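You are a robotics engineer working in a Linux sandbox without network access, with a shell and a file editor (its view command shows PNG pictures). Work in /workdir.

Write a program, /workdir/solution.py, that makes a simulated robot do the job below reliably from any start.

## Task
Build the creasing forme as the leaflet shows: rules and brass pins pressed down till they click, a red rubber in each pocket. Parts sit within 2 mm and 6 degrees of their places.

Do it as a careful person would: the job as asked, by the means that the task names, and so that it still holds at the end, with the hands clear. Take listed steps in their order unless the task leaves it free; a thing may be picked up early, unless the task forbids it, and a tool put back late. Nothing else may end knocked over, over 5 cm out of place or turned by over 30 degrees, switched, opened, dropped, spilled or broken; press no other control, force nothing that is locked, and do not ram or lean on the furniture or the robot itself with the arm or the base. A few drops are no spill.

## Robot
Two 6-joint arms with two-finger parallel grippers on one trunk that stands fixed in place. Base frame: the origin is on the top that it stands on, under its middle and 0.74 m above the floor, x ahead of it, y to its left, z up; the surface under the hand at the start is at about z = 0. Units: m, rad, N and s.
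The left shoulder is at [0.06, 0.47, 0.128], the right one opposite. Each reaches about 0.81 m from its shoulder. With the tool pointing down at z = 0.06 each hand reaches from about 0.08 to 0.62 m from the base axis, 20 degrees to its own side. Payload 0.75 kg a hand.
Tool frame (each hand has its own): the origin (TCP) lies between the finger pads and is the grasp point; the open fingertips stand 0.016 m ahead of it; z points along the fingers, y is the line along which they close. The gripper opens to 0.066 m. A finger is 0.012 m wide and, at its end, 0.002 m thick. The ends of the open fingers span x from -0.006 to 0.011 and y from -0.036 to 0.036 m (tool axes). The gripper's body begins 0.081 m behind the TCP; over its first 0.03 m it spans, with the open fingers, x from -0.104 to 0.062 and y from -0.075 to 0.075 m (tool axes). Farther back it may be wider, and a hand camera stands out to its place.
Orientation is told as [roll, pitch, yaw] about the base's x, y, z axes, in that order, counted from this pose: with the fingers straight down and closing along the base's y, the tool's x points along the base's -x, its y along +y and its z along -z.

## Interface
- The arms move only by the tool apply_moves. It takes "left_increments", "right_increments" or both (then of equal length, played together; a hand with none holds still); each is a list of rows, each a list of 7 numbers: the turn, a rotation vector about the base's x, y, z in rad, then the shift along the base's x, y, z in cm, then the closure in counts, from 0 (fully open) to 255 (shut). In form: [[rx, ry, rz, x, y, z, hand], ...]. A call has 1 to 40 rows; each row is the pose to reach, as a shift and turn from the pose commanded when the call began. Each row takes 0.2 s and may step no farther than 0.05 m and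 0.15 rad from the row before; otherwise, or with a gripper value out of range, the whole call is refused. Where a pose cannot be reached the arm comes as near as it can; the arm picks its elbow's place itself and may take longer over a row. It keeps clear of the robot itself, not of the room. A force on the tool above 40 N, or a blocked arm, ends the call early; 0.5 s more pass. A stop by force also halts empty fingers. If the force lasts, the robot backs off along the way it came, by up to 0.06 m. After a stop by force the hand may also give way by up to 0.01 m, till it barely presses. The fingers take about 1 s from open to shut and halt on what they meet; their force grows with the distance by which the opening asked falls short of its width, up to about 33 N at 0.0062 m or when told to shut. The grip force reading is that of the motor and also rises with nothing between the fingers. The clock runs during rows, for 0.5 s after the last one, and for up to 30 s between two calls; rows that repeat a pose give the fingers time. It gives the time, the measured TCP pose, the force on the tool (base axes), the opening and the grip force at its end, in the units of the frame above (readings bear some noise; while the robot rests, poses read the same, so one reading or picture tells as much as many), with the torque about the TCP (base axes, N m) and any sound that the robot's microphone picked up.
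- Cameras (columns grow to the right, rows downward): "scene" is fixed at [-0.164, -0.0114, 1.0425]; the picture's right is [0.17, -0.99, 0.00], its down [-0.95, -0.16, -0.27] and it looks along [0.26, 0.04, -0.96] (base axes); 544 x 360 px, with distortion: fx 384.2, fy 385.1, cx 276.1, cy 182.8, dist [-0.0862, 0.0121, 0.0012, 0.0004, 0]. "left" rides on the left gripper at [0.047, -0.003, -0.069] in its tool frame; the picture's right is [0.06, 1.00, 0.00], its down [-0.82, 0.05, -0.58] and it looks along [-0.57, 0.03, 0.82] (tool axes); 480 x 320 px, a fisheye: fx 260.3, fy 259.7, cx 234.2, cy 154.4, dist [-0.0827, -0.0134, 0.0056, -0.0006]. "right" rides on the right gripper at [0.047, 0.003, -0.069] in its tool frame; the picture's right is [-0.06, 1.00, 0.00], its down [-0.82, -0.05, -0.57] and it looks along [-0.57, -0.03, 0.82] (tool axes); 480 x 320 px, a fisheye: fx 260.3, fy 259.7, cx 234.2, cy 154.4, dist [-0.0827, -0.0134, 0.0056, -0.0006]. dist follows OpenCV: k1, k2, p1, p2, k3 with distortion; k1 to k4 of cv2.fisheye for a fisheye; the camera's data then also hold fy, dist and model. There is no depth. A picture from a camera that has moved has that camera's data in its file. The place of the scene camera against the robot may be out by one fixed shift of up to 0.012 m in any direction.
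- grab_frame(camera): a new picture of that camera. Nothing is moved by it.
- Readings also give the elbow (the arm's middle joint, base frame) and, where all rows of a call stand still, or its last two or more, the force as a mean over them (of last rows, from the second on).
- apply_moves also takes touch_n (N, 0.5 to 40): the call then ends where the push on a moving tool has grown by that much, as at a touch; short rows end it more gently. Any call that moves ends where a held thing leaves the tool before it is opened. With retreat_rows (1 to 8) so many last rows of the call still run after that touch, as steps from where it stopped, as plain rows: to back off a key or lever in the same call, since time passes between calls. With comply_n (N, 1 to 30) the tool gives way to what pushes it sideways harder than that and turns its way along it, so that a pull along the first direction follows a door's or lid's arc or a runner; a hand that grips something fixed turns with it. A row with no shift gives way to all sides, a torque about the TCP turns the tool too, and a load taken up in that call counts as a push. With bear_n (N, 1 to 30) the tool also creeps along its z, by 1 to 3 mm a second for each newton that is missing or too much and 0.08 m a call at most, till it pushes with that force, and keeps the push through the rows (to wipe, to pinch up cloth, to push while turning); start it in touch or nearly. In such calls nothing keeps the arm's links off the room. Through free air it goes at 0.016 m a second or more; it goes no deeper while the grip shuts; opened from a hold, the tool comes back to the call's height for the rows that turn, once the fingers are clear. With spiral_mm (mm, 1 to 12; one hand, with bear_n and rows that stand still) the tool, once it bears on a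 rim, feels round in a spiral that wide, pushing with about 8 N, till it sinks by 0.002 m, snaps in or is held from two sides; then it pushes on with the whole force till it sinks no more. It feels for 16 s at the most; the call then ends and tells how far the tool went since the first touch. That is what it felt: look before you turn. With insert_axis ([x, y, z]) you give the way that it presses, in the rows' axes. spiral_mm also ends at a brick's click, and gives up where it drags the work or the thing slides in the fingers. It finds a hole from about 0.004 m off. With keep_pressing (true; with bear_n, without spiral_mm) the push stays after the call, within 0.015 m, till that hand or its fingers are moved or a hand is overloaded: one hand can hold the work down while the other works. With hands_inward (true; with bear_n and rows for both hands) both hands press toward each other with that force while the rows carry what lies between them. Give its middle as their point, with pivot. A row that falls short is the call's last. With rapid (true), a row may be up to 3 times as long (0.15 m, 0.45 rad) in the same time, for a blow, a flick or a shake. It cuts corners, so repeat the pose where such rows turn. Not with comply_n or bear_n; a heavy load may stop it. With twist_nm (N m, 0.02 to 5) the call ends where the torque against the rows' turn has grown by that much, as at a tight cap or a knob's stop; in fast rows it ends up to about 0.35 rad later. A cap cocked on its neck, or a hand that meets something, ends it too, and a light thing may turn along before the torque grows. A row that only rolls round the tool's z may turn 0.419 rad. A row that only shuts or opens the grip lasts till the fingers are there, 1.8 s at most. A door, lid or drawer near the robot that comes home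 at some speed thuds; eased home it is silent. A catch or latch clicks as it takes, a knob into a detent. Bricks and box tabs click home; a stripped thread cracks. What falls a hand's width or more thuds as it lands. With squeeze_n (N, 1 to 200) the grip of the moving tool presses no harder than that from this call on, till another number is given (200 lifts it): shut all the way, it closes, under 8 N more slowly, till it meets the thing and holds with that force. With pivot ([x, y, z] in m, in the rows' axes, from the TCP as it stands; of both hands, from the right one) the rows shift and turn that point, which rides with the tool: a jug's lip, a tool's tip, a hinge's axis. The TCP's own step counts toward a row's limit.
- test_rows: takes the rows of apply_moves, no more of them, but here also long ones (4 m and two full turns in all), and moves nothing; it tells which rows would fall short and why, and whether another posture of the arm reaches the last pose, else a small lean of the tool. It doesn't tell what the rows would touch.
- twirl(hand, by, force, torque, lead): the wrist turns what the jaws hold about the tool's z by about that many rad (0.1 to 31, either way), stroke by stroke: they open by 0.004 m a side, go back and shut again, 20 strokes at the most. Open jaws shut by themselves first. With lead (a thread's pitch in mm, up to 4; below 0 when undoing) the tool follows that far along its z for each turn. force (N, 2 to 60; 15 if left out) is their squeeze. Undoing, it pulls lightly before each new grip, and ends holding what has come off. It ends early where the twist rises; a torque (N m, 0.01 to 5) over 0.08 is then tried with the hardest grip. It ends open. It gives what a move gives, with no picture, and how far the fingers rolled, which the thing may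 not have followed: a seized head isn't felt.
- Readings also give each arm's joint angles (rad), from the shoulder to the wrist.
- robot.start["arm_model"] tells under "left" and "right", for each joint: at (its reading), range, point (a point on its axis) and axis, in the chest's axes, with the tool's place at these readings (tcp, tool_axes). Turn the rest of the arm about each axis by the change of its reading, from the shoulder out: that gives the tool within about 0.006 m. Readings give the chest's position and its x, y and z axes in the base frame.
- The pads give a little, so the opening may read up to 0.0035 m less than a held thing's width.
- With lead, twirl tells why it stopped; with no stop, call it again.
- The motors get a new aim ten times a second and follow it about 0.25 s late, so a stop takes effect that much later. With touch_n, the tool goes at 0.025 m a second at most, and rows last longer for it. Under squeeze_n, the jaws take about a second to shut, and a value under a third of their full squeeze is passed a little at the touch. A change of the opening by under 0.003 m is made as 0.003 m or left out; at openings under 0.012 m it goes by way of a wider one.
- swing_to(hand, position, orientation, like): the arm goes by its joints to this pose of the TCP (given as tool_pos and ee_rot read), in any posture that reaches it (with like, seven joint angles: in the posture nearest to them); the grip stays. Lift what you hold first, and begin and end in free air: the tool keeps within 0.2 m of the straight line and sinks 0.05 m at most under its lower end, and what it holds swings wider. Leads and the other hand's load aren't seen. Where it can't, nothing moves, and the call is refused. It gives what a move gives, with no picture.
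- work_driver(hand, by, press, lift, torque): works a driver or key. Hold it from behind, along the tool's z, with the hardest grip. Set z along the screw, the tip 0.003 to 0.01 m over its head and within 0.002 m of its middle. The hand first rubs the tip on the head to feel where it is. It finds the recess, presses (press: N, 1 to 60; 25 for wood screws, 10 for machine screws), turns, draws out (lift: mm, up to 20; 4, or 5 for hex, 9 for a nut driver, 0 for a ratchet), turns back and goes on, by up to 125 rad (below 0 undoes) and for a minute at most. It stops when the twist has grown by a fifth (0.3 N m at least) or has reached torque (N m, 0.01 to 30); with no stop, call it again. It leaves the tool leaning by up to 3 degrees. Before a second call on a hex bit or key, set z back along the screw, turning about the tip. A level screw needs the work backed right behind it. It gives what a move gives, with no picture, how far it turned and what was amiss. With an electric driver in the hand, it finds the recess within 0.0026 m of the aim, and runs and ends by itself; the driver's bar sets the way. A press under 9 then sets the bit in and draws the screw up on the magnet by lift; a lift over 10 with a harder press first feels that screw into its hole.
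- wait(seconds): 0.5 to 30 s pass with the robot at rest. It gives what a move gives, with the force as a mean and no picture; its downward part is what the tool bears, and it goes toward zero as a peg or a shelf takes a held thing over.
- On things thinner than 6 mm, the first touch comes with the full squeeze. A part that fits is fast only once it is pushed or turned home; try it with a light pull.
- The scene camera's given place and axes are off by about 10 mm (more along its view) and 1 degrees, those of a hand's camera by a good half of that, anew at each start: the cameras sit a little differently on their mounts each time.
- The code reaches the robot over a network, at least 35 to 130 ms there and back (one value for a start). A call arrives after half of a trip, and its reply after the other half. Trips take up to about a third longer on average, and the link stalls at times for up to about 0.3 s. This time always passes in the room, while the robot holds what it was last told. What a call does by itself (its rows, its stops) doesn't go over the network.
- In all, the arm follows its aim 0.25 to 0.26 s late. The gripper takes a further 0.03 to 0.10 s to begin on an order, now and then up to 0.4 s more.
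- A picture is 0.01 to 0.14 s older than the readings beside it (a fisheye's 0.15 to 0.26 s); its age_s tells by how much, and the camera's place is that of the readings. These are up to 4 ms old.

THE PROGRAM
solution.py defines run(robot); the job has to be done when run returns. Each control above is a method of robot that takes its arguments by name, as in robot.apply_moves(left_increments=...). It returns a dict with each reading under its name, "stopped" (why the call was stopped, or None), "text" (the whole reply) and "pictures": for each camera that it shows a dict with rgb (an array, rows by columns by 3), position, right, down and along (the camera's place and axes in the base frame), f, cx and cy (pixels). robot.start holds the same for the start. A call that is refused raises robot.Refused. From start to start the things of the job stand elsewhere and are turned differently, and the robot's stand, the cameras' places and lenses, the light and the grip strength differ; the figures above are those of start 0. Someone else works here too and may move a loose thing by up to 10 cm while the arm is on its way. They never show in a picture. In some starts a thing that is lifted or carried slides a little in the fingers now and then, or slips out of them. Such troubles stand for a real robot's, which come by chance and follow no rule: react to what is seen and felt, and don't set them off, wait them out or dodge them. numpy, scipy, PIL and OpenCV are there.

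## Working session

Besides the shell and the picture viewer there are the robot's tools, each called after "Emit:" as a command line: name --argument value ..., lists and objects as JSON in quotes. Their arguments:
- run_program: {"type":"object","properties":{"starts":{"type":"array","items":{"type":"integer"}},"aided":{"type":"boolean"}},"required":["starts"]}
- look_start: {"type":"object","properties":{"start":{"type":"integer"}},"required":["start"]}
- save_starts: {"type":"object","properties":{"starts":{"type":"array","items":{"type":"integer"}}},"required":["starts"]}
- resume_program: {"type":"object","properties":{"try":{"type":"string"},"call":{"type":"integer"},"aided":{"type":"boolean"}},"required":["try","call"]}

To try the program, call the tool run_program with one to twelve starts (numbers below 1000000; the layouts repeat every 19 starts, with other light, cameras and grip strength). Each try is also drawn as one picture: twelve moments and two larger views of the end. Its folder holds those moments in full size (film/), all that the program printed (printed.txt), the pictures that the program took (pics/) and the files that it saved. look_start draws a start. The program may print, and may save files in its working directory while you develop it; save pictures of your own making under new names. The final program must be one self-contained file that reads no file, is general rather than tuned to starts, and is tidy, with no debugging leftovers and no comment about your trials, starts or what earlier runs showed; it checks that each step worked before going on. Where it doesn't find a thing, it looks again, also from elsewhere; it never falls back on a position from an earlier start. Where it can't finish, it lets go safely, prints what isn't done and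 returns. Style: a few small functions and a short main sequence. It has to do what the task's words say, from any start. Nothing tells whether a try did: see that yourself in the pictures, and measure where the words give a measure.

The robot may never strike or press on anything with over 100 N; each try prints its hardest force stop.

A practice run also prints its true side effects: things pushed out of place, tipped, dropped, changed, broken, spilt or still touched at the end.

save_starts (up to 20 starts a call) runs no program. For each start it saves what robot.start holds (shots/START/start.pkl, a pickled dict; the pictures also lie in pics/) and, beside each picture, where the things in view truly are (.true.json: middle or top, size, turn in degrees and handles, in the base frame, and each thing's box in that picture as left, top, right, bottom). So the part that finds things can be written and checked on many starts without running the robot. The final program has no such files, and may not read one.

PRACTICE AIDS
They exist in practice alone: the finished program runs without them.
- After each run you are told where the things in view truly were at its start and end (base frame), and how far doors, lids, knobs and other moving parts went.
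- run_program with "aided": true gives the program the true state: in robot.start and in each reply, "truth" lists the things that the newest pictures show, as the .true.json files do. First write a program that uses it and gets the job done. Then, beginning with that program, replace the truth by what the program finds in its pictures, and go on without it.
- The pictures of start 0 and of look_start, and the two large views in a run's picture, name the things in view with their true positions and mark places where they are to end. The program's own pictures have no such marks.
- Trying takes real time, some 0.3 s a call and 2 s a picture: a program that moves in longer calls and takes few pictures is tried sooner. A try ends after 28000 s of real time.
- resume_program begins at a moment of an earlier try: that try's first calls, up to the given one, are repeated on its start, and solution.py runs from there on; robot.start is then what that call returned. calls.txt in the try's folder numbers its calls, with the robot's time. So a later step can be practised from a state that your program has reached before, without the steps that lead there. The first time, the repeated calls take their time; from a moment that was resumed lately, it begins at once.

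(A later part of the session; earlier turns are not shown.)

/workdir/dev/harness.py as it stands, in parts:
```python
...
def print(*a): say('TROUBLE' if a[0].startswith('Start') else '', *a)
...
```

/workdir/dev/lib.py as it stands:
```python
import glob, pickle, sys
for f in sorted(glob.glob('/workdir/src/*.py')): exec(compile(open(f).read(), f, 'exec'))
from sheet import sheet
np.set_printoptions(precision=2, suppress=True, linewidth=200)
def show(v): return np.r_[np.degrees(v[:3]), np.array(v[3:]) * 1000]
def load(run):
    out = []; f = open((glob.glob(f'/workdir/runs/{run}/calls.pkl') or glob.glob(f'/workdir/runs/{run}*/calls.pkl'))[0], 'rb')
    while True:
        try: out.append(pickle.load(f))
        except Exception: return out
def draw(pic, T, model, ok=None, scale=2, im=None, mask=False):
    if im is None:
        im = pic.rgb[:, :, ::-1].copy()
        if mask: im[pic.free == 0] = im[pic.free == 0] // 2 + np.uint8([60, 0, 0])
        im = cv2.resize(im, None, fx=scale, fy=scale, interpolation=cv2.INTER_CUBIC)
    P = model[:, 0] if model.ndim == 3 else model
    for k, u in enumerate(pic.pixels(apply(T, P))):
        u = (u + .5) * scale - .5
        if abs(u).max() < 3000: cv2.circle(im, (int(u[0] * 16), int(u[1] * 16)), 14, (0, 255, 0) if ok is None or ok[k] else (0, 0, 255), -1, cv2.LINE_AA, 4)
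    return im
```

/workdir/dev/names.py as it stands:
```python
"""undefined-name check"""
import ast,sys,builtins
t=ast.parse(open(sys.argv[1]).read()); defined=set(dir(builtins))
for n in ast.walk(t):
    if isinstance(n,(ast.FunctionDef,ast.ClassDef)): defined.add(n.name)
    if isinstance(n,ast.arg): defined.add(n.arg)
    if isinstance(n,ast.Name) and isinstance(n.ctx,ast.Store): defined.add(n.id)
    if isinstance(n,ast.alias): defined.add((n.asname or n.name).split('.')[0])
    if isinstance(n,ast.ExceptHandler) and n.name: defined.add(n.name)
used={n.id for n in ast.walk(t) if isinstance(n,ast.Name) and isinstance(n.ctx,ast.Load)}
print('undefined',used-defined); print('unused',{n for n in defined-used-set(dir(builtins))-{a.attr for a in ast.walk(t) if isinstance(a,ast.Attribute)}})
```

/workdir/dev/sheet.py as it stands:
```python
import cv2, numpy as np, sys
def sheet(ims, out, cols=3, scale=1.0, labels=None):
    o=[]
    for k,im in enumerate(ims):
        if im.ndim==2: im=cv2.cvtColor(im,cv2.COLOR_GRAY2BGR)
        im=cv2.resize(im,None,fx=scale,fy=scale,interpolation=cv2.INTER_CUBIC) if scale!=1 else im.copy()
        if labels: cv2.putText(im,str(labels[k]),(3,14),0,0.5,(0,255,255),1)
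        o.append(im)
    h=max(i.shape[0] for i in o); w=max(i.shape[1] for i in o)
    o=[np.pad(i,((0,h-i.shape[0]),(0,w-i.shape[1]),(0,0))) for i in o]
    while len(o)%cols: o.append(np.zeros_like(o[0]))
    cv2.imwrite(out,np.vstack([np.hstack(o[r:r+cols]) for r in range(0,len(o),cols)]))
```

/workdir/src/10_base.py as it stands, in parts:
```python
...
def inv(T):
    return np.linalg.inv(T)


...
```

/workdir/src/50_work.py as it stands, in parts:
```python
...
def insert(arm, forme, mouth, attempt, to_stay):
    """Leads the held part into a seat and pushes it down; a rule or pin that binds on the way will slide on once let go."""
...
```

```bash
cd /workdir && cat src/50_work.py src/60_main.py
```

```text
# ---------------------------------------------------------------- choosing arm and grip

HOVER = 45 * MM
Move = namedtuple('Move', 'cost arm grip source seat turn target target_turn')


def tips_at(depth, lean, yaw=0.0):
    """The tool's pose in a part's frame, its lowest fingertip corner that far below the part's top."""
    return at(z=5.5 * MM * abs(np.sin(lean)) - depth, yaw=yaw) @ pose((0, -lean, 0)) @ DOWN @ at(z=-FINGERTIP)


def strain(arm, forme, T):
    """How awkward it is to work at a tool pose: near the end of the reach, near the robot or the leaflet, or tried in vain."""
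    joints = arm.solve(at(z=HOVER) @ T)
    if joints is None or joints[2] < STRETCHED or arm.solve(T, joints) is None:
        return np.inf
    hand = apply(inv(forme.place_for(arm)) @ T, HAND)
    leaflet = max(0, (hand[:, 1] - 0.5 * hand[:, 2] - 0.13 - np.maximum(abs(hand[:, 0]) - 0.2, 0)).max())
    failures = sum((abs(gap(T, other)) < doubt_of(7, 15)).all() for other in arm.failed_at)
    return (8 * max(0, 1.05 - joints[2], 0.75 - joints[4]) + (joints[5] / 2.4) ** 6 + 2 * joints[3] ** 2
            + leaflet / (10 * MM) + arm.crowding(T) / (4 * MM) + 3 * failures)


def best_turn(arm, forme, board, seat, grip):
    """The cost and the turn of the easiest way round to hold a part in its seat."""
    top = board.place_for(arm) @ seat.top
    turns = arm.heading(top[:3, 3]) - yaw_of(top) + np.array([0, -40, 40, -80, 80]) * DEG if seat.kind is PIN else (0, np.pi)
    return min((strain(arm, forme, top @ at(yaw=turn) @ grip) + 0.01 * k, turn) for k, turn in enumerate(turns))


def best_move(arms, forme, source, seats, target):
    """The easiest way for one arm to bring a part from one of these seats to a seat of the forme."""
    best = Move(np.inf, *[None] * 7)
    for lean in (0, 10, -10, 20, -20, 28, -28, 35, -35):
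        for arm, across in product(arms, (0, 90) if target.kind is RUBBER else (0,)):
            grip = tips_at(target.kind.grip_depth + abs(lean) / 20 * MM, lean * DEG, across * DEG)
            extra = abs(lean) / 10 + across / 60
            cost, target_turn = best_turn(arm, forme, forme, target, grip) if extra < best.cost else (np.inf, 0)
            for seat in seats if cost + extra < best.cost else ():
                more, turn = best_turn(arm, forme, source, seat, grip)
                if cost + extra + more < best.cost:
                    best = Move(cost + extra + more, arm, grip, source, seat, turn, target, target_turn)
    return best


def plan(arms, forme, source, kind):
    """The hardest empty seat, and the first move toward it: straight there, or into another empty seat on the way."""
    seats = [seat for seat in source.seats_for(kind) if seat.full]
    direct = {target: best_move(arms, forme, source, seats, target) for target in forme.seats_for(kind) if not target.full}
    goal = max(direct, key=lambda target: direct[target].cost)
    routes = [[direct[goal]]]
    if direct[goal].cost > 3:
        routes += [[first, best_move(arms, forme, forme, [stop], goal)] for stop, first in direct.items() if stop is not goal]
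    return goal, min(routes, key=lambda route: sum(move.cost + 2 for move in route))[0]


# ---------------------------------------------------------------- handling a part

def width_in(grip, kind):
    return abs(grip[:3, 1]) @ kind.size


def approach(arm, board, where, heights):
    """Steps down to a tool pose given in the board's frame, correcting by sight, till it is there."""
    for count, height in enumerate(heights + heights[-1:] * 2, 1):
        arm.go(board.pose[arm] @ at(z=height * MM) @ where)
        sight(arm, board)
        miss = gap(at(z=height * MM) @ where, inv(board.pose[arm]) @ arm.tool)
        if count >= len(heights) and np.linalg.norm(miss[3:] * [1, 1, 0.7]) < 1.4 * MM:
            break


def holds(arm):
    width = arm.load and width_in(inv(arm.held), arm.load)
    return bool(width) and max(width - 5 * MM, 0.6 * MM) < arm.opening < width + 1.5 * MM


def close_on(arm, kind, top, grip):
    """Shuts the fingers on the part whose top is at this pose."""
    off = gap(inv(grip), inv(arm.tool) @ top)
    arm.open_to(0)
    arm.play([], squeeze_n=kind.squeeze)
    arm.load, arm.held = kind, moved(inv(grip), off * [0, 1, 0, 1, 0, 1])
    say('  closed', kind.name, show(off), 'opening', arm.opening)
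    if not holds(arm):
        raise Trouble(f'the {kind.name} was not gripped')


def let_go(arm, play=7 * MM):
    arm.open_to(width_in(inv(arm.held), arm.load) + play)
    arm.load = arm.held = None
    arm.play([])


def pick(arm, board, seat, turn, grip):
    top = seat.top @ at(yaw=turn)
    arm.open_to(width_in(grip, seat.kind) + (7 if board.fixed else 14) * MM)
    arm.travel(board.place_for(arm) @ at(z=HOVER) @ top @ grip)
    sight(arm, board, wide=True)
    approach(arm, board, top @ grip, (20, 7, 0))
    seat.full = False
    close_on(arm, seat.kind, board.pose[arm] @ top, grip)


def draw_out(arm, rubber):
    """Draws a rubber that stands too near the arm's base out to a free place, the hand leaning away from the base."""
    pic, start = arm.look(), rubber.pose[arm][:3, 3]
    green, lanes = colours(pic)[1], []
    for turn in np.array([0, 20, -20, 40, -40, 55, -55]) * DEG:
        lane = at(*start[:2], 0, arm.heading(start) + turn)
        floor = apply(inv(pic.pose) @ lane, np.array([[x, y, 0] for x in range(30, 95, 6) for y in range(-30, 31, 6)]) * MM)
        clear, hidden = (pic.sample(mask, pic.pixels(floor)).mean() for mask in (green, 1.0 - pic.free))
        lanes.append((clear + 0.8 * hidden - 0.02 * abs(turn), apply(lane, [62 * MM, 0, start[2]])))
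    free, end = max(lanes, key=lambda lane: lane[0])
    say('draw out', start * 1000, end * 1000, [round(float(l[0]), 2) for l in lanes])
    if free < 0.85:
        raise Trouble('there is no room beside a rubber')
    first, last = (at(*point, arm.heading(point)) @ tips_at(11 * MM, -30 * DEG) for point in (start, end))
    arm.open_to(46 * MM)
    arm.travel(first @ at(z=-60 * MM))
    sight(arm, rubber, wide=True)
    first = at(*rubber.pose[arm][:3, 3] - start) @ first
    out = (arm.forward(arm.command(arm.solve(first)))[:3, 3] - arm.shoulder) * [1, 1, 0]
    first[:3, 3] += unit(out) * max(0, 0.124 - np.linalg.norm(out))
    say('  radius', np.linalg.norm(out))
    arm.go(first, step=12 * MM)
    arm.open_to(0)
    arm.play([], squeeze_n=12)
    say('  opening', arm.opening, truth_near(arm))
    arm.follow([at(z=5 * MM) @ moved(first, gap(first, last) * share) for share in np.linspace(0, 1, 6)] + [last])
    arm.open_to(46 * MM)
    arm.play([])
    arm.rise(HOVER)
    return at(*end)


def check_hold(arm, pic):
    """Finds how far the part has slid sideways in the fingers, and a pin swung, from where the picture's tint changes."""
    kind = arm.load
    more, less = np.moveaxis(cv2.GaussianBlur(np.float32(pic.rgb), (0, 0), 0.6) + 10, -1, 0)[kind.tint]
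    tint = (more - less) / (more + less)
    section = apply(arm.held, kind.corners[kind.corners[:, 2] == 0] if kind in RULES else kind.corners) * [1, 0, 1]
    slides, swings = np.array(list(product(np.arange(-10, 10, 0.2), np.arange(-40, 41, 1.5) if kind is PIN else [0]))).T
    pads, level = at(z=FINGERTIP - 4 * MM), np.cross([0, 1, 0], arm.held[:3, 2])
    shifts = [pads @ pose((0, swing * DEG, 0), level * slide * MM) @ inv(pads) for slide, swing in zip(slides, swings)]
    pixels = pic.pixels(np.array([apply(inv(arm.camera) @ shift, section) for shift in shifts]))
    ends = np.take_along_axis(pixels, pixels[..., 1:].argsort(1)[:, [0, -1]], 1)
    inside, beyond = (np.mean([pic.sample(tint, ends + [[u, v], [u, -v]], np.nan) for u in (-1, 0, 1)], 0) for v in (2.3, -0.7))
    step = np.nansum(inside - beyond, 1) * np.exp(-0.5 * ((slides / 8) ** 2 + (swings / 40) ** 2))
    best = shifts[step.argmax()] if step.max() > 0.025 else at()
    say('  hold', round(step.max(), 3), round(slides[step.argmax()], 1), swings[step.argmax()], truth_near(arm))
    note(what='hold', fit=dict(pose=inv(arm.camera) @ best @ arm.held, hits=np.ones(1)), camera=arm.camera, held=arm.held, load=kind.name)
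    arm.held = best @ arm.held


def foot_of(arm, mouth):
    """The pose of the held part's underside, seen from a seat's mouth."""
    return inv(mouth) @ arm.tool @ arm.held @ at(z=-arm.load.size[2])


def tool_for(arm, foot):
    return foot @ at(z=arm.load.size[2]) @ inv(arm.held)


def tamp(arm, forme, beside):
    """Presses the held part on the board, which shows how deep it sits in the fingers, and levels a lightly held one."""
    approach(arm, forme, tool_for(arm, beside), (9,))
    spot = forme.pose[arm] @ beside
    targets = [tool_for(arm, spot @ at(z=height * MM)) for height in (5, 2, 0, -1, -1.5)]
    arm.follow(targets, np.linspace([0, 0, 0], [0, 0, -4], 5), spot[:3, 3], squeeze_n=PIN.squeeze if arm.load is PIN else 20)
    arm.play([], squeeze_n=arm.load.squeeze)
    sight(arm, forme)
    foot = gap(at(), foot_of(arm, forme.pose[arm] @ beside))
    say('  tamp', show(foot), truth_near(arm))
    height, swing = arm.load.size[2], abs(arm.held[1, :3])
    arm.held = arm.held @ at(z=-height) @ pose(-foot[:3] * swing, (0, 0, -foot[5])) @ at(z=height)


def regrip(arm, forme, grip):
    """Lets the tamped part stand free between the fingers, and takes it anew."""
    kind, top = arm.load, inv(forme.pose[arm]) @ arm.tool @ arm.held
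    top = at(*top[:2, 3], kind.size[2], yaw_of(top))
    arm.relax()
    let_go(arm, 5 * MM)
    arm.settle()
    approach(arm, forme, top @ grip, (0,))
    close_on(arm, kind, forme.pose[arm] @ top, grip)


# A part goes in corner first: the corner is swept against the seat's side and then its end, and the part is set upright.
# Each stage leads to a row in so many steps. Its second half is repeated if the corner then stands too high or too deep.
#                       shift (mm)       share of tilt  push (N)         steps  highest
#                       along across up  roll pitch     along across up
RULE_ENTRY = np.array([[-3.0, -1.7, 2.0, 1, 1, 0.0, 0.0, 0.0, 0, 0.0],
                       [-3.0, -1.7, -1.0, 1, 1, 0.0, 0.0, -0.7, 2, 0.3],
                       [-3.0, 0.5, -1.7, 1, 1, 0.0, 0.8, -1.1, 4, -0.6],
                       [-3.0, 0.0, -2.8, 0, 1, 0.0, 0.0, -0.4, 5, -1.8],
                       [1.5, 0.0, -3.2, 0, 1, 1.3, 0.0, -0.3, 3, -1.8],
                       [1.2, 0.0, -4.2, 0, 0, 1.0, 0.0, -0.9, 4, -1.5]])
BLOCK_ENTRY = np.array([[-2.0, -2.0, 2.0, 1, 1, 0.0, 0.0, 0.0, 0, 0.0],
                        [-2.0, -2.0, -1.8, 1, 1, 0.0, 0.0, -0.3, 3, -0.7],
                        [0.7, 0.7, -2.8, 1, 1, 0.4, 0.4, -0.7, 3, -1.4],
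                        [0.3, 0.3, -3.2, 0, 0, 0.2, 0.2, -1.5, 4, -1.2]])
DEEPEST = -4.8


def tilted(arm, mouth, way, step):
    """The tool pose for a step of an entry. The columns of way point along, across and up, toward the leading corner."""
    corner = way @ (arm.load.size * [0.5, 0.5, 0])
    roll, pitch = np.cross([0, 0, 1], way.T[1::-1]) * (arm.load.tilt * step[3:5])[:, None]
    return tool_for(arm, mouth @ pose(pitch, corner + way @ step[:3] * MM) @ pose(roll) @ at(*-corner))


def ways_in(arm, frame):
    """The ways within reach to lead the held part into the mouth at this pose, those toward the shoulder first."""
    if arm.load is PIN:
        ways = [at(yaw=arm.heading(frame[:3, 3]) - yaw_of(frame))[:3, :3] * [0, side, 1] for side in (1, -1)]
    else:
        inward = np.where((arm.shoulder - frame[:3, 3]) @ frame[:3, :2] > 0, 1, -1)
        ways = [np.diag([*inward * signs, 1]) for signs in ((1, 1), (1, -1), (-1, 1), (-1, -1))]
    found = []
    for way in ways:
        T = tilted(arm, frame, way, RULE_ENTRY[0])
        joints = arm.solve(at(z=12 * MM) @ T, arm.want)
        if joints is not None and joints[2] > min(0.8, arm.want[2] - 0.1):
            found.append((arm.crowding(T) // (6 * MM), len(found), way))
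    if not found:
        raise Trouble(f'the {arm.load.name} cannot be tilted at its seat')
    return [way for _, _, way in sorted(found)]


def enter(arm, forme, mouth, attempt):
    """Leads the held part into the mouth of its seat; at some later attempts, by another corner."""
    ways, stages = ways_in(arm, forme.pose[arm] @ mouth), RULE_ENTRY if arm.load in RULES else BLOCK_ENTRY
    way = ways[(0, 0, 1, 0, 2, 0)[attempt] % len(ways)]
    corner, lower = way @ (arm.load.size * [0.5, 0.5, 0]), 0
    approach(arm, forme, tilted(arm, mouth, way, stages[0]), (12, 6, 1))
    say('  enter', attempt, len(ways), np.diag(way)[:2], 'q2 %.2f' % arm.joints[2], 'miss')
    for start, end in zip(stages, stages[1:]):
        steps, rolled, upright = np.linspace(start, end, int(end[8]) + 1)[1:], end[3] == 1, not end[4]
        for steps in (steps, steps[len(steps) // 2:]):
            frame = forme.pose[arm] @ mouth
            targets = [at(z=-lower * MM) @ tilted(arm, frame, way, step) for step in steps]
            arm.follow(targets, steps[:, 5:8] @ (frame[:3, :3] @ way).T, apply(frame, corner),
                       dead=(0.03 * rolled, 0.012 if upright else 0.03))
            sight(arm, forme)
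            along, across, up = (apply(foot_of(arm, forme.pose[arm] @ mouth), corner) - corner) @ way / MM
            say('    stage', np.array([along, across, up]), 'low %.1f' % lower, truth_near(arm))
            if max(along, across) > 3.5:
                raise Trouble('the corner slid over the seat')
            if DEEPEST < up < end[9] or upright:
                break
            lower = np.clip(lower + up - np.clip(up, DEEPEST + 1, end[9] - 0.7), -2.5, 2.5)
        if up > end[9] and not rolled:
            raise Trouble('the corner does not sink into the seat')


def press(arm, forme, where, point, limits):
    """Presses down toward a tool pose in small steps, no harder than needed or than the limits for the way and its end,
    till something clicks. Gives the height that was left. The pose and the point pressed are in the forme's frame."""
    force, least = 1.5, np.inf
    while True:
        target = forme.pose[arm] @ where
        high = gap(target, arm.tool)[5]
        stuck, least = least - high < 0.7 * MM, min(least, high)
        down = int(least < 3.5 * MM)
        force = 1.4 * force + 1 if stuck else max(force, down * min(5.5, limits[1]))
        say('      push %.1f high %.1f' % (force, high * 1000), arm.reply[arm.side + '_ft_force'], arm.heard, truth_near(arm))
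        if arm.clicked or force > limits[down] or high < -4 * MM:
            break
        arm.want = arm.turned = arm.joints
        arm.follow([at(z=max(high - 2.5 * MM, -0.5 * MM)) @ target], [[0, 0, -force]], apply(forme.pose[arm], point), (0, 0))
        if high > 7 * MM:
            sight(arm, forme)
    say('  pushed %.1f left %.1f' % (force, least * 1000), arm.heard, truth_near(arm))
    arm.relax()
    return least


def make_ready(arm, forme, beside, grip, anew):
    """Brings the held part over the board, and makes sure of how it sits in the fingers."""
    arm.travel(forme.pose[arm] @ tool_for(arm, beside @ at(z=35 * MM)))
    pic = sight(arm, forme, wide=True)
    if not holds(arm):
        raise Trouble(f'the {arm.load.name} is no longer held')
    if arm.load is PIN:
        check_hold(arm, pic)
    tamp(arm, forme, beside)
    off = gap(grip @ at(z=FINGERTIP), inv(arm.held) @ at(z=FINGERTIP))
    say('  off', show(off))
    if anew or np.linalg.norm(off[:3]) > 9 * DEG or np.hypot(*off[3:5]) > 0.35 * arm.load.size[0] or not -3.5 * MM < off[5] < 2.5 * MM:
        regrip(arm, forme, grip)
    arm.rise(22 * MM)
    arm.go(forme.pose[arm] @ tool_for(arm, beside @ at(z=22 * MM)))
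    check_hold(arm, sight(arm, forme))


def insert(arm, forme, mouth, attempt, to_stay):
    """Leads the held part into a seat and pushes it down; a rule or pin that binds on the way will slide on once let go."""
    enter(arm, forme, mouth, attempt)
    depth = arm.load.size[2] - arm.load.proud
    limits, enough = ((4, 4), 1.4 * MM) if arm.load is RUBBER else ((6, 18 * to_stay), depth - 4 * MM)
    if press(arm, forme, tool_for(arm, mouth @ at(z=-depth)), mouth[:3, 3], limits) > enough:
        raise Trouble(f'the {arm.load.name} does not go down')


def place(arm, forme, seat, turn, grip):
    """Tries a few times to put the held part in a seat of the forme; tells whether that worked."""
    arm.heard = ''
    for attempt in range(6):
        try:
            arm.rise(30 * MM if attempt else 55 * MM)
            make_ready(arm, forme, seat.beside @ at(yaw=turn), grip, attempt == 3)
            insert(arm, forme, seat.pose @ at(yaw=turn), attempt, seat.goal is seat)
        except Trouble:
            if not arm.clicked:
                if holds(arm):
                    continue
                raise
        let_go(arm)
        seat.full, seat.fast = True, arm.clicked or seat.kind is RUBBER and seat.goal is seat
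        arm.rise(HOVER)
        say('  placed', attempt, arm.heard, truth_near(arm, (forme.pose[arm] @ seat.pose)[:3, 3]))
        return True
    return False


def press_home(arms, forme, seat, along):
    """Presses a part down with the shut fingertips, so far along it from its middle; tells whether it stands in its seat."""
    top = seat.top @ at(x=along * seat.kind.size[0])
    options = [(lean / 10 + 2 * np.cos(turn * DEG) ** 2, arm, top @ tips_at(0, lean * DEG, turn * DEG) @ at(x=-5 * MM * (lean > 0)))
               for arm in arms for lean in (0, 12, 24, 35) for turn in range(0, 360, 30)]
    _, arm, where = min(options, key=lambda o: o[0] + strain(o[1], forme, forme.pose[o[1]] @ o[2]))
    arm.open_to(3 * MM)
    arm.travel(forme.pose[arm] @ at(z=35 * MM) @ where)
    arm.heard = ''
    sight(arm, forme, wide=True)
    approach(arm, forme, where, (13,))
    say('  home', along, arm.side)
    try:
        return abs(press(arm, forme, where, top[:3, 3], (10, 30))) < 3.5 * MM
    finally:
        seat.fast = arm.clicked
        arm.rise(HOVER)


# ---------------------------------------------------------------- the job

def find_forme(arms, forme):
    def confirm(arm, rough):
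        calibrate(arm, forme, rough)
        calibrate(arm.other, forme, rough)

    search(arms, forme.name, lambda pic: spot_boards(pic, forme.size), confirm)


def find_rubber(arms):
    def confirm(arm, rough):
        rubber = survey_rubber(arm, rough)
        if np.linalg.norm((rubber.pose[arm][:3, 3] - arm.shoulder)[:2]) < 0.148:
            rubber = survey_rubber(arm, draw_out(arm, rubber))
        return rubber

    return search(arms, RUBBER.name, spot_rubbers, confirm)


def find_rack(arms, forme, racks, kind):
    """The rack that the next part of this kind comes from. If it seems to have none left, it is looked over once more."""
    rack = next(rack for rack in racks if rack.seats_for(kind))

    def confirm(arm, rough):
        if survey(arm, racks, rough) is not rack:
            raise Trouble('that is the other rack')
        if not any(seat.full for seat in rack.seats_for(kind)):
            pic = arm.look()
            for seat in rack.seats_for(kind):
                seat.full = (filled(pic, inv(pic.pose) @ rack.pose[arm], seat) or 0) > 0.4

    if not rack.pose or not any(seat.full for seat in rack.seats_for(kind)):
        rack.pose.clear()
        search(arms, rack.name, lambda pic: spot_boards(pic, rack.size, [board for board in [forme] + racks if board.pose]), confirm)
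    return rack


def fetch(move):
    """Picks the part of a move. If that fails, the pose is avoided from then on, and a loose source is looked for anew."""
    try:
        pick(move.arm, move.source, move.seat, move.turn, move.grip)
    except Trouble:
        move.arm.failed_at.append(move.source.place_for(move.arm) @ move.seat.top @ at(yaw=move.turn) @ move.grip)
        if not move.source.fixed:
            move.source.pose.clear()
        raise


def deliver(forme, move, goal):
    """Puts the held part in the seat of its move or, failing that, in an easier one, from where it can be taken on."""
    arm, grip = move.arm, move.grip
    empty = [(*best_turn(arm, forme, forme, seat, grip), seat) for seat in forme.seats_for(goal.kind) if not seat.full]
    others = sorted((way for way in empty if way[0] < 5 and way[2] is not move.target), key=lambda way: way[0])
    for _, turn, seat in ([(0, move.target_turn, move.target)] + others[:1]) * 2:
        seat.goal = goal
        if place(arm, forme, seat, turn, grip):
            return
        say('  GAVE UP at', seat.pose[:2, 3] * 1000)
        arm.failed_at.append(forme.pose[arm] @ seat.top @ at(yaw=turn) @ grip)
    arm.rise(30 * MM)
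    tamp(arm, forme, seat.beside @ at(yaw=turn))
    raise Trouble(f'the {goal.kind.name} does not go in')


def carry(forme, move, goal):
    """Brings a part one seat farther. One that leaves the fingers over a seat is next felt for in that seat."""
    if move.arm is None:
        raise Trouble(f'no {goal.kind.name} can be brought to its place')
    say(move.seat.kind.name, [(move.arm.side, round(float(move.cost), 1), round(np.degrees(np.arccos(-move.grip[2, 2]))), move.target.pose[:2, 3] * 1000)], goal is move.target, move.arm.reply.get('clock'))
    fetch(move)
    try:
        deliver(forme, move, goal)
    except Trouble:
        say('LOST?', move.arm.opening, move.arm.heard, truth_lost(move.arm, move.seat.kind))
        for board in (forme, move.source):
            for seat in board.seats_for(goal.kind):
                seat.full |= np.linalg.norm(gap(board.pose[move.arm] @ seat.top, move.arm.tool)[3:5]) < 18 * MM
        raise


def make_fast(arms, forme, seat):
    """Presses on a rule or pin that has not clicked: on its middle, and if it stands well there, on its ends."""
    for along in {RUBBER: (), PIN: (0,)}.get(seat.kind, (0, 0.35, -0.35)):
        with suppress(Trouble):
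            if not press_home(arms, forme, seat, along):
                break
        if seat.fast:
            break


def next_step(arms, forme, racks, kind):
    """Finds the forme, or sees to a part that stands loose in it, or else brings the next one."""
    if len(forme.anchor) < len(arms):
        return find_forme(arms, forme)
    seat = next((seat for seat in forme.seats_for(kind) if seat.full and not seat.fast), None)
    if seat is None:
        goal, move = plan(arms, forme, find_rubber(arms) if kind is RUBBER else find_rack(arms, forme, racks, kind), kind)
        return carry(forme, move, goal)
    goal = seat if seat.goal.full else seat.goal
    if goal is seat:
        make_fast(arms, forme, seat)
    if not seat.fast:
        carry(forme, best_move(arms, forme, forme, [seat], goal), goal)


def clear_away(arms):
    """Lets go of what the hands hold, and takes them off the work."""
    for arm in arms:
        for _ in range(3):
            with suppress(Trouble):
                if arm.load:
                    let_go(arm)
                if not arm.parked:
                    arm.rise(HOVER)
                    arm.park()


def fit_all(arms, forme, racks, kind):
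    """Fits the parts of one kind, starting afresh after each mishap."""
    for _ in range(20):
        checkpoint(arms, [forme] + racks)
        try:
            next_step(arms, forme, racks, kind)
        except Trouble as trouble:
            print(f'Starting afresh: {trouble}.')
            clear_away(arms)
        if all(seat.fast for seat in forme.seats_for(kind)):
            return True
    return False


def run(robot):
    arms = [Arm(robot, side) for side in ('left', 'right')]
    arms[0].other, arms[1].other = arms[::-1]
    forme, racks = make_boards()
    for kind in RULES + [RUBBER, PIN]:
        if not fit_all(arms, forme, racks, kind):
            break
    clear_away(arms)
    missing = [seat.kind.name for seat in forme.seats if not seat.fast]
    print('Not fitted: ' + ', '.join(missing) + '.' if missing else 'The forme is built.')
    say('END', missing, final_truth(arms))
```

```bash
cd /workdir && ls dev runs 2>/dev/null | head -120; cat dev/holdp.py; cat dev/holdt.py; cat dev/final.sh; cat dev/mk.sh
```

```text
dev:
X0.pkl
an2.py
an3.py
an4.py
an5.py
ba1.py
ba2.py
ba3.py
calls.py
cam.py
coarse.pkl
coarse.py
devi.py
e10.py
e11.py
e12.py
e13.py
e14.py
e15.py
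e16.py
e17.py
e18.py
e3.py
e4.py
e5.py
e6.py
e7.py
e8.py
e9.py
ent.py
f_T.pkl
final.sh
fing.py
fitv.py
fr1.py
fr2.py
fr3.py
harness.py
holdp.py
holds.pkl
holds.py
holdt.py
holdv.py
kin.py
lib.py
main1.py
mk.sh
names.py
o.sh
pinv.py
seq.py
sheet.py
slip.py
st.py
state.py
stg.py
strip.py
sub.py
sum.sh
sw.py
sw2.py
t1.py
t2.py
t3.py
t4.py
t5.py
t6.py
t7.py
t8.py
track.py
xlib.py
xlib2.py
zoom.py

runs:
002_start7
003_start0
004_start0
005_start0
007_start0
008_start0
009_start0
010_start0
011_start0
012_start0
013_start0
014_start0
015_start0
016_start0
017_start0
018_start0
019_start0
020_start0
021_start0
022_start0
023_start0
024_start1
024_start3
024_start8
025_start1
025_start12
025_start15
025_start17
025_start2
025_start3
025_start5
025_start8
026_start0
026_start1
026_start10
026_start11
026_start13
026_start14
026_start3
026_start4
026_start5
026_start6
026_start7
026_start9
"""holdp.py RUN KINDWORD [start:call ...] : new check_hold at all hold pictures; draws the given calls"""
import sys; sys.path.insert(0,'/workdir/dev')
import lib; from lib import *
K={k.name:k for k in RULES+[PIN,RUBBER]}
LOG=[]; lib.say=lambda *a: LOG.append(a); lib.note=lambda **k:0; lib.truth_near=lambda a:''
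class A: pass
ims=[];lab=[]
for d in sorted(glob.glob(f'/workdir/runs/{sys.argv[1]}*')):
    st=d.split('start')[1]
    if sys.argv[3:] and not any(w.startswith(st+':') for w in sys.argv[3:]): continue
    L=load(d.split('/')[-1]); i=-1; out=[]
    for n,k,r in L:
        if n!='note': i+=1
        if n=='grab_frame': last=r['pictures'][k['camera']]
        w=f'{st}:{i}' in sys.argv[3:]
        if n=='note' and (k['what']=='hold' and not sys.argv[3:] or w and k['what']=='sight') and sys.argv[2] in k['load']:
            a=A(); a.load=K[k['load']]; a.held=k['held']; a.camera=k['camera']; pic=Picture(last); check_hold(a,pic)
            out.append('%d:%.1f/%.0f'%(i,*LOG[-1][2:4]))
            if w:
                C=a.load.corners; im=draw(pic,inv(a.camera)@k['held'],C,np.zeros(len(C),bool),4); im=draw(pic,inv(a.camera)@a.held,C,None,4,im)
                ims.append(im[280:760,820:1040]); lab.append(i)
    print(st,*out)
if ims: sheet(ims,'/workdir/v/a.png',len(ims),1,lab)
"""holdt.py RUN KINDWORD : new check_hold against the old result and the truth"""
import sys; sys.path.insert(0,'/workdir/dev')
import lib; from lib import *
K={k.name:k for k in RULES+[PIN,RUBBER]}
LOG=[]; lib.say=lambda *a: LOG.append(a); lib.note=lambda **k:0; lib.truth_near=lambda a:''
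class A: pass
rows=[]
for d in sorted(glob.glob(f'/workdir/runs/{sys.argv[1]}*')):
    L=load(d.split('/')[-1]); i=-1
    end=[r for n,k,r in L if n=='grab_frame'][-1]['truth']
    longs=[t for t in end if t['name'].startswith('long c')]
    for n,k,r in L:
        if n!='note': i+=1
        if n=='grab_frame': last=r['pictures'][k['camera']]; truth=r.get('truth',[])
        if n=='note' and k['what']=='sight': S=k
        if n=='note' and k['what']=='hold' and sys.argv[2] in k['load']:
            a=A(); a.load=K[k['load']]; a.held=k['held']; a.camera=k['camera']; check_hold(a,Picture(last))
            F=S['pic']@S['fit']['pose']; yaw=np.round(yaw_of(F)/(np.pi/2))*np.pi/2
            ys=[t['centre'][1] for t in longs]; cy=(min(ys)+max(ys))/2+20*MM*np.sin(yaw)
            tool=at(longs[0]['centre'][0],cy,0.0175,yaw)@inv(S['fit']['pose'])@inv(k['camera'])
            T=[t for t in truth if sys.argv[2] in t['name'] and 'holder' not in t['name']]
            if not T: continue
            t=min(T,key=lambda t:np.linalg.norm(t['centre']-tool[:3,3]))
            if np.linalg.norm(t['centre']-tool[:3,3])>.04: continue
            e=[]
            for H in (k['camera']@k['fit']['pose'],a.held):
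                W=tool@H; c=apply(W,[0,0,-a.load.size[2]/2]); lev=np.cross(tool[:3,1],[0,0,1])
                e+=[(c-t['centre'])@lev/MM,np.degrees(np.arccos(W[2,2]))]
            rows.append([int(d.split('start')[1]),i,*e,t['tilt'],*LOG[-1][1:4]])
R=np.array(rows); print(len(R),'x err old rms %.2f max %.1f, new mean %.2f rms %.2f max %.1f'%(R[:,2].std(),abs(R[:,2]).max(),R[:,4].mean(),R[:,4].std(),abs(R[:,4]).max()))
print('start call | old x, tilt | new x, tilt | true tilt | step slide swing')
for r in R:
    if len(sys.argv)>3 or abs(r[4])>1.5 or (sys.argv[2]=='pin' and abs(r[5]-r[6])>4): print(' '.join('%6.1f'%x if j!=7 else '%.2f'%x for j,x in enumerate(r)))
#!/bin/bash
cd /workdir; cat src/*.py | grep -v -E '^\s*(say|note|checkpoint|brief)\(' > solution.py; python3 dev/names.py solution.py; wc -l solution.py; awk 'length>140' solution.py | wc -l
#!/bin/bash
cd /workdir; cat src/*.py dev/harness.py "$@" > solution.py; python3 -c "import ast;ast.parse(open('solution.py').read())"
```

```bash
cd /workdir && grep -n "END\|Starting\|Not fitted\|built" runs/033_start380/printed.txt | cut -c1-200 | head -20; python3 dev/holdt.py 033 pin 2>&1 | tail -40
```

```text
23 x err old rms 1.12 max 4.0, new mean 0.34 rms 1.12 max 4.0
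start call | old x, tilt | new x, tilt | true tilt | step slide swing
 217.0 1068.0    1.9    7.9    1.9    7.9    2.0 0.38    2.0    8.0
 217.0 1210.0    4.0   10.7    4.0   10.7    1.0 0.23    7.0   11.0
 217.0 1231.0    0.7    9.1    0.7    9.1    2.0 0.32   -0.6    9.5
 217.0 1265.0    1.5   10.9    1.5   10.9    1.0 0.28    2.2   11.0
 217.0 1309.0   -2.1   11.9   -2.1   11.9   13.0 0.49   -5.0  -11.5
```

```bash
cd /workdir && python3 dev/holdp.py 033 pin 2>&1 | cut -c1-400
```

```text
212 918:0.8/-1 926:0.2/2 961:2.6/-12 974:0.4/0 1012:0.6/0 1020:-0.0/0 1055:4.2/8 1070:-2.2/2 1130:0.6/0 1138:-0.4/-1
217 1060:1.0/-1 1068:2.0/8 1104:-2.4/-24 1168:2.2/5 1176:-0.8/2 1210:7.0/11 1231:-0.6/10 1255:-2.6/-10 1265:2.2/11 1284:-2.0/-8 1294:0.6/2 1309:-5.0/-12 1363:0.2/-1 1375:-0.0/-1 1423:-3.8/-25
226 966:0.8/0 978:-0.4/0 1028:-0.0/-1 1040:1.0/5 1062:-0.8/-6 1072:1.2/6 1128:3.4/0 1145:-2.6/-1 1200:0.2/-7 1208:-0.0/-1
380 1248:2.0/4 1258:-0.6/2 1314:0.4/-1 1322:-0.0/0 1358:-0.4/-1 1366:0.2/0
384 1052:1.4/-1 1062:-0.8/-1 1077:-0.2/-1 1089:-0.2/-1 1106:0.2/0 1114:0.4/2 1130:-0.2/-1 1149:-0.8/-2 1164:0.4/-6 1174:-0.4/-1 1233:4.2/6 1246:-2.2/-1 1261:-0.0/0 1271:-0.4/0 1322:2.4/5 1332:-1.4/0 1388:0.4/-1 1400:-0.4/0
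386 1374:2.2/-4 1382:1.0/0 1419:-0.2/-4 1431:2.2/4 1450:0.2/-1 1458:0.6/2 1482:-1.4/-7 1492:1.6/4 1542:0.4/4 1550:-0.2/-1
387 1054:2.4/4 1064:-0.6/4 1125:0.4/-2 1133:-0.6/-1 1190:0.4/-1 1200:-0.0/-1
389 1068:-0.2/-1 1078:0.6/4 1133:0.4/0 1143:0.4/0 1197:-0.2/0 1207:-0.8/-1
391 1054:1.6/-1 1064:-0.2/2 1116:3.4/0 1133:-2.2/-1 1172:2.2/-1 1184:1.0/5 1201:-0.2/-2 1216:-1.0/2 1276:1.0/0 1284:-0.4/-1
392 1030:0.8/0 1040:-0.4/0 1078:1.2/-1 1088:-0.2/0 1122:1.2/-1 1132:-0.4/0
393 1293:1.6/0 1305:-1.2/-1 1356:0.6/-2 1368:-0.6/0 1429:1.4/-1 1439:-0.4/-1
398 1196:0.2/-1 1208:-0.4/-1 1260:0.6/0 1268:0.2/2 1285:-0.0/0 1295:-0.0/4 1314:-0.2/-1 1326:1.0/5 1343:-1.8/-6 1356:-0.4/0 1409:-0.0/-1 1419:-0.2/0
```

```bash
cd /workdir && tail -5 runs/033_start380/printed.txt | cut -c1-250; ls runs/033_start380; python3 dev/holdp.py 033 pin 217:1060 217:1068 217:1104 217:1210 217:1231 217:1265 217:1423
```

```text
calls.pkl
calls.txt
film
film.png
out.txt
pics
printed.txt
solution.py
217 1060:1.0/-1 1068:2.0/8 1104:-2.4/-24 1210:7.0/11 1231:-0.6/10 1265:2.2/11 1423:-3.8/-25
```

View /workdir/v/a.png

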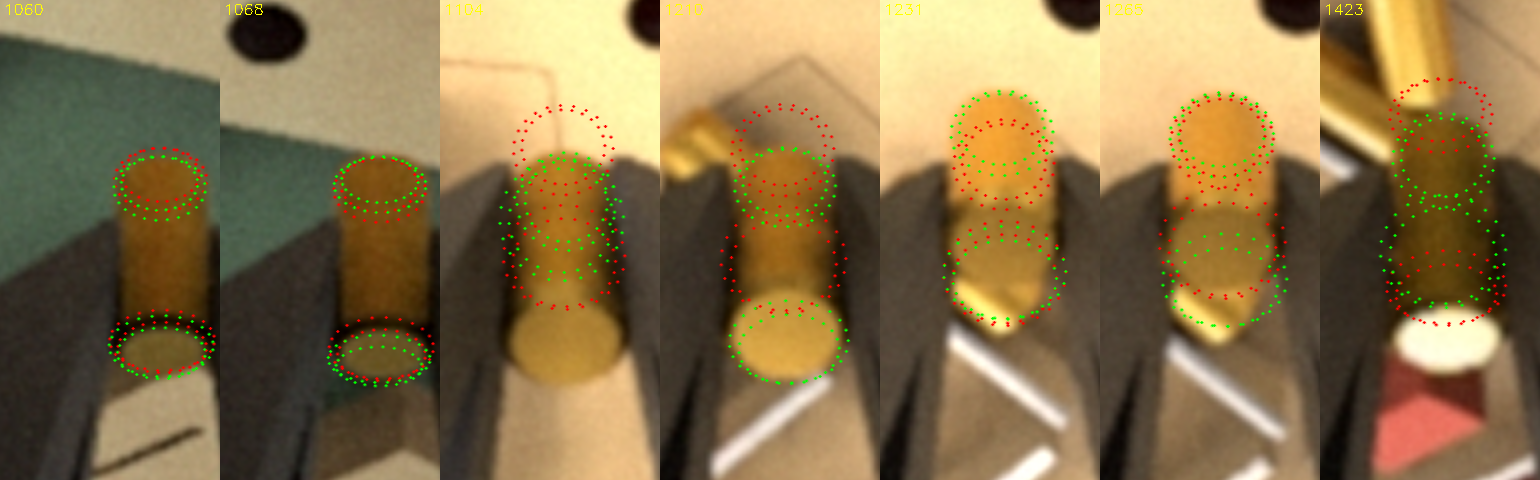

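```bash
cd /workdir && wc runs/033_start380/*.txt; tail -c 1500 runs/033_start380/out.txt; echo; tail -3 runs/033_start380/calls.txt | cut -c1-200; cat dev/o.sh
```

```text
  1394   5576  33581 runs/033_start380/calls.txt
   945  11331  68746 runs/033_start380/out.txt
     0      0      0 runs/033_start380/printed.txt
  2339  16907 102327 total
7 [ 0.1   0.12 -0.04  0.08 -0.56  0.69]
    stage [ 0.    0.22 -2.97] low 0.0 brass  [0.087, 0.095, 0.026] y-152 t1 [0.014, 0.037] dz19.8
      push 1.5 high 9.0 [0.1, -9.7, -4.3]  brass  [0.087, 0.095, 0.026] y-152 t1 [0.014, 0.037] dz19.8
      sight forme 141 0.78 [ 0.02 -0.03  0.07  0.87 -0.02  0.25]
      push 1.5 high 7.7 [2.7, -11.4, 0.2]  brass  [0.087, 0.095, 0.024] y-152 t1 [0.013, 0.036] dz20.3
      sight forme 135 0.75 [-0.25  0.27  0.05 -0.26 -0.42  0.16]
      push 3.1 high 7.1 [1.6, -10.4, -0.2]  brass  [0.087, 0.095, 0.024] y-152 t1 [0.012, 0.036] dz19.5
      sight forme 133 0.74 [ 0.14  0.2  -0.14  0.22  0.45 -0.07]
      push 3.1 high 5.8 [-0.2, 2.8, 8.0]  brass  [0.087, 0.095, 0.022] y-152 t0 [0.011, 0.034] dz20.2
      push 3.1 high 4.3 [1.5, 0.4, 10.8]  brass  [0.087, 0.095, 0.022] y-152 t0 [0.01, 0.033] dz18.7
      push 5.3 high 3.8 [0.4, 1.1, 12.3]  brass  [0.087, 0.095, 0.021] y-152 t0 [0.009, 0.032] dz19.2
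      push 5.5 high 1.9 [0.0, 1.2, 11.0]  brass  [0.087, 0.095, 0.019] y-152 t0 [0.007, 0.03] dz19.3
    * 1675.3 heard: snap
      push 5.5 high 0.4 [0.6, -0.2, 12.1] snap brass  [0.087, 0.095, 0.017] y-152 t0 [0.006, 0.029] dz19.8
  pushed 5.5 left 0.4 snap brass  [0.087, 0.095, 0.017] y-152 t0 [0.006, 0.029] dz19.8
  placed 0 snap brass  [0.087, 0.095, 0.017] y-152 t0 [0.006, 0.029] dz64.3
 The forme is built.
END [] ej:30/0 ej:30/0 ej:30/0 ej:30/0 lo:28/0 lo:28/0 lo:28/0 lo:28/0 me:28/0 me:28/0 me:28/0 me:28/0 sh:28/0 sh:28/0 sh:28/0 br:29/0

1392 1680.9 s apply_moves
1393 1684.6 s apply_moves
1394 1684.7 s grab_frame
#!/bin/bash
# o.sh RUN [cols]
for d in /workdir/runs/$1*; do echo "== $d"; grep -v '^      ' $d/out.txt | grep -v -e '^checkpoint' -e 'heard: snap$' | cut -c1-${2:-170}; done
```

```bash
cd /workdir && awk '/^.*brass pin \[/{p=1} p' runs/033_start217/out.txt | grep -v "^ *\[\|sight\|push \|call " | head -60 | cut -c1-220
```

```text
brass pin [('left', 2.2, 20, array([119.,  18.]))] False 536.5
  closed brass pin [-0.1  -0.07 -0.21 -0.97  0.04  0.57] opening 0.0086
  hold 0.458 1.0 -1.0 -
  tamp [ 0.17  0.24 -0.58  0.3  -0.54 -0.29] brass  [0.206, -0.108, 0.029] y-38 t2 [0.017, 0.04] dz20.6
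  off [ 0.    1.31  0.   -2.12  0.   -0.09]
  hold 0.384 2.0 8.0 brass  [0.207, -0.108, 0.052] y-37 t2 [0.04, 0.064] dz20.3
  enter 0 2 [0. 1.] q2 1.35 miss
    stage [ 0.   -2.46 -1.31] low 0.0 brass  [0.193, -0.107, 0.028] y-37 t16 [0.016, 0.041] dz19.2
    stage [ 0.   -0.8  -3.46] low 0.0 brass  [0.195, -0.107, 0.026] y-37 t17 [0.013, 0.039] dz19.1
    stage [ 0.   -0.2  -3.91] low 0.0 brass  [0.193, -0.108, 0.025] y-37 t6 [0.013, 0.037] dz20.4
  pushed 8.5 left 7.1  brass  [0.193, -0.108, 0.025] y-36 t8 [0.012, 0.037] dz18.8
  placed 0  brass  [0.193, -0.108, 0.025] y-36 t4 [0.013, 0.037] dz61.5
checkpoint 1091
brass pin [('right', 0.0, 0, array([100., -88.]))] True 1018.5
  closed brass pin [-0.11 -0.09 -0.18  0.18 -0.32  1.41] opening 0.0084
  hold 0.264 -2.4 -23.5 brass  [0.101, -0.088, 0.074] y-19 t2 [0.062, 0.086] dz10.7
  tamp [ 0.3   0.1  -0.08 -0.11  1.08 -3.3 ] -
  off [ 0.   23.69  0.    0.79  0.   -2.51]
  closed brass pin [-0.16  0.57  0.39 -0.27 -0.04  0.57] opening 0.0
  failed the brass pin was not gripped
LOST? 0.0  (array([ 0.1 , -0.09,  0.05]), [([0.137, 0.326, 0.022], -64.0, 0, [0.01, 0.033]), ([0.156, 0.286, 0.022], -64.0, 0, [0.01, 0.033])])
TROUBLE Starting afresh: the brass pin was not gripped.
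checkpoint 1121
  home 0 right
  pushed 13.2 left -6.1  brass  [0.101, -0.077, 0.022] y-4 t90 [0.016, 0.028] dz16.3
brass pin [('right', 0.0, 0, array([100., -88.]))] True 1113.8
  closed brass pin [ 0.24 -0.14  0.04 -0.64 -1.36 -0.09] opening 0.0
  failed the brass pin was not gripped
TROUBLE Starting afresh: the brass pin was not gripped.
checkpoint 1156
brass pin [('left', 2.5, 20, array([119.,  18.]))] False 1063.1
  closed brass pin [-0.08 -0.32  0.1   0.05 -0.67 -0.09] opening 0.0086
  hold 0.442 2.2 5.0 -
  tamp [ 0.43  0.25 -0.01  1.1   0.35 -0.68] -
  off [ 0.   -4.43  0.   -1.78  0.   -0.8 ]
  hold 0.356 -0.8 2.0 -
  enter 0 2 [0. 1.] q2 1.33 miss
    stage [ 0.   -1.37 -1.42] low 0.0 -
    stage [ 0.   -0.78 -3.25] low 0.0 -
    stage [ 0.   -0.29 -5.31] low 0.0 -
  pushed 8.5 left 6.1  -
  placed 0  -
checkpoint 1195
brass pin [('right', 0.0, 0, array([100., -88.]))] True 1131.7
  closed brass pin [-0.01 -0.15 -0.19  1.17  0.33 -0.71] opening 0.0086
  hold 0.23 7.0 11.0 brass  [0.104, -0.087, 0.072] y-19 t1 [0.06, 0.083] dz12.1
  tamp [-0.16  0.92 -0.09 -1.86  0.53 -3.59] brass  [0.096, -0.094, 0.029] y-19 t9 [0.017, 0.041] dz12.8
  off [ 0.   -9.93  0.   -4.83  0.   -5.49]
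  closed brass pin [-0.12 -0.73  0.09 -0.62 -0.27  0.18] opening 0.0086
  hold 0.316 -0.6 9.5 brass  [0.099, -0.09, 0.052] y-19 t2 [0.041, 0.064] dz19.4
  enter 0 2 [0.   0.77] q2 1.97 miss
    stage [ 0.   -2.11 -1.25] low 0.0 brass  [0.085, -0.09, 0.027] y-21 t23 [0.014, 0.041] dz20.6
    stage [ 0.   -0.46 -3.04] low 0.0 brass  [0.083, -0.091, 0.026] y-22 t24 [0.012, 0.039] dz19.8
    stage [ 0.    0.58 -1.38] low 0.0 brass  [0.086, -0.091, 0.027] y-21 t10 [0.014, 0.039] dz19.7
  pushed 8.5 left 10.6  brass  [0.085, -0.091, 0.026] y-21 t11 [0.014, 0.039] dz20.0
  failed the brass pin does not go down
  hold 0.259 -2.6 -10.0 brass  [0.1, -0.092, 0.063] y-21 t11 [0.05, 0.075] dz19.9
  tamp [ 0.78  0.18  0.12  1.67 -0.35 -0.51] brass  [0.102, -0.089, 0.029] y-20 t0 [0.017, 0.04] dz18.0
  off [ 0.    1.41  0.    2.42  0.   -0.68]
  hold 0.284 2.2 11.0 brass  [0.099, -0.09, 0.051] y-20 t1 [0.04, 0.063] dz19.0
```

```bash
cd /workdir && cat dev/lib.py | head -60; cat > dev/pins.py <<'EOF'
"""collect all pin hold pictures of runs into dev/pins.pkl"""
import sys; sys.path.insert(0,'/workdir/dev')
import lib; from lib import *
import pickle
out=[]
for run in sys.argv[1:]:
  for d in sorted(glob.glob(f'/workdir/runs/{run}*')):
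    L=load(d.split('/')[-1]); i=-1
    try: end=[r for n,k,r in L if n=='grab_frame'][-1]['truth']
    except Exception: continue
    for n,k,r in L:
        if n!='note': i+=1
        if n=='grab_frame': last=r['pictures'][k['camera']]; truth=r.get('truth',[]); side=k['camera']
        if n=='note' and k['what']=='sight': S=k
        if n=='note' and k['what']=='hold' and 'pin' in k['load']:
            tool=S['pic']@inv(k['camera'])
            T=[t for t in truth if 'pin' in t['name'] and 'holder' not in t['name'] and t['centre'][2]>0.04]
            out.append(dict(run=run,start=int(d.split('start')[1]),call=i,pic=last,held=k['held'],camera=k['camera'],tool=tool,side=side,truth=T[0] if T else None,fit=S['fit']['pose']))
print(len(out),sum(o['truth'] is not None for o in out))
pickle.dump(out,open('/workdir/dev/pins.pkl','wb'))
EOF
python3 dev/pins.py 030 031 032 033
```

```text
import glob, pickle, sys
for f in sorted(glob.glob('/workdir/src/*.py')): exec(compile(open(f).read(), f, 'exec'))
from sheet import sheet
np.set_printoptions(precision=2, suppress=True, linewidth=200)
def show(v): return np.r_[np.degrees(v[:3]), np.array(v[3:]) * 1000]
def load(run):
    out = []; f = open((glob.glob(f'/workdir/runs/{run}/calls.pkl') or glob.glob(f'/workdir/runs/{run}*/calls.pkl'))[0], 'rb')
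    while True:
        try: out.append(pickle.load(f))
        except Exception: return out
def draw(pic, T, model, ok=None, scale=2, im=None, mask=False):
    if im is None:
        im = pic.rgb[:, :, ::-1].copy()
        if mask: im[pic.free == 0] = im[pic.free == 0] // 2 + np.uint8([60, 0, 0])
        im = cv2.resize(im, None, fx=scale, fy=scale, interpolation=cv2.INTER_CUBIC)
    P = model[:, 0] if model.ndim == 3 else model
    for k, u in enumerate(pic.pixels(apply(T, P))):
        u = (u + .5) * scale - .5
        if abs(u).max() < 3000: cv2.circle(im, (int(u[0] * 16), int(u[1] * 16)), 14, (0, 255, 0) if ok is None or ok[k] else (0, 0, 255), -1, cv2.LINE_AA, 4)
    return im
304 76
```

```bash
cd /workdir && cat dev/sheet.py; cat > dev/pinm.py <<'EOF'
import sys; sys.path.insert(0,'/workdir/dev')
import lib; from lib import *
P=pickle.load(open('/workdir/dev/pins.pkl','rb'))
rng=np.random.default_rng(1)
idx=sorted(rng.choice(len(P),48,replace=False))
ims=[cv2.resize(P[i]['pic']['rgb'][85:185,212:256,::-1],None,fx=2.5,fy=2.5,interpolation=cv2.INTER_CUBIC) for i in idx]
sheet(ims,'/workdir/v/a.png',16,1,idx)
EOF
python3 dev/pinm.py
```

```text
import cv2, numpy as np, sys
def sheet(ims, out, cols=3, scale=1.0, labels=None):
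    o=[]
    for k,im in enumerate(ims):
        if im.ndim==2: im=cv2.cvtColor(im,cv2.COLOR_GRAY2BGR)
        im=cv2.resize(im,None,fx=scale,fy=scale,interpolation=cv2.INTER_CUBIC) if scale!=1 else im.copy()
        if labels: cv2.putText(im,str(labels[k]),(3,14),0,0.5,(0,255,255),1)
        o.append(im)
    h=max(i.shape[0] for i in o); w=max(i.shape[1] for i in o)
    o=[np.pad(i,((0,h-i.shape[0]),(0,w-i.shape[1]),(0,0))) for i in o]
    while len(o)%cols: o.append(np.zeros_like(o[0]))
    cv2.imwrite(out,np.vstack([np.hstack(o[r:r+cols]) for r in range(0,len(o),cols)]))
```

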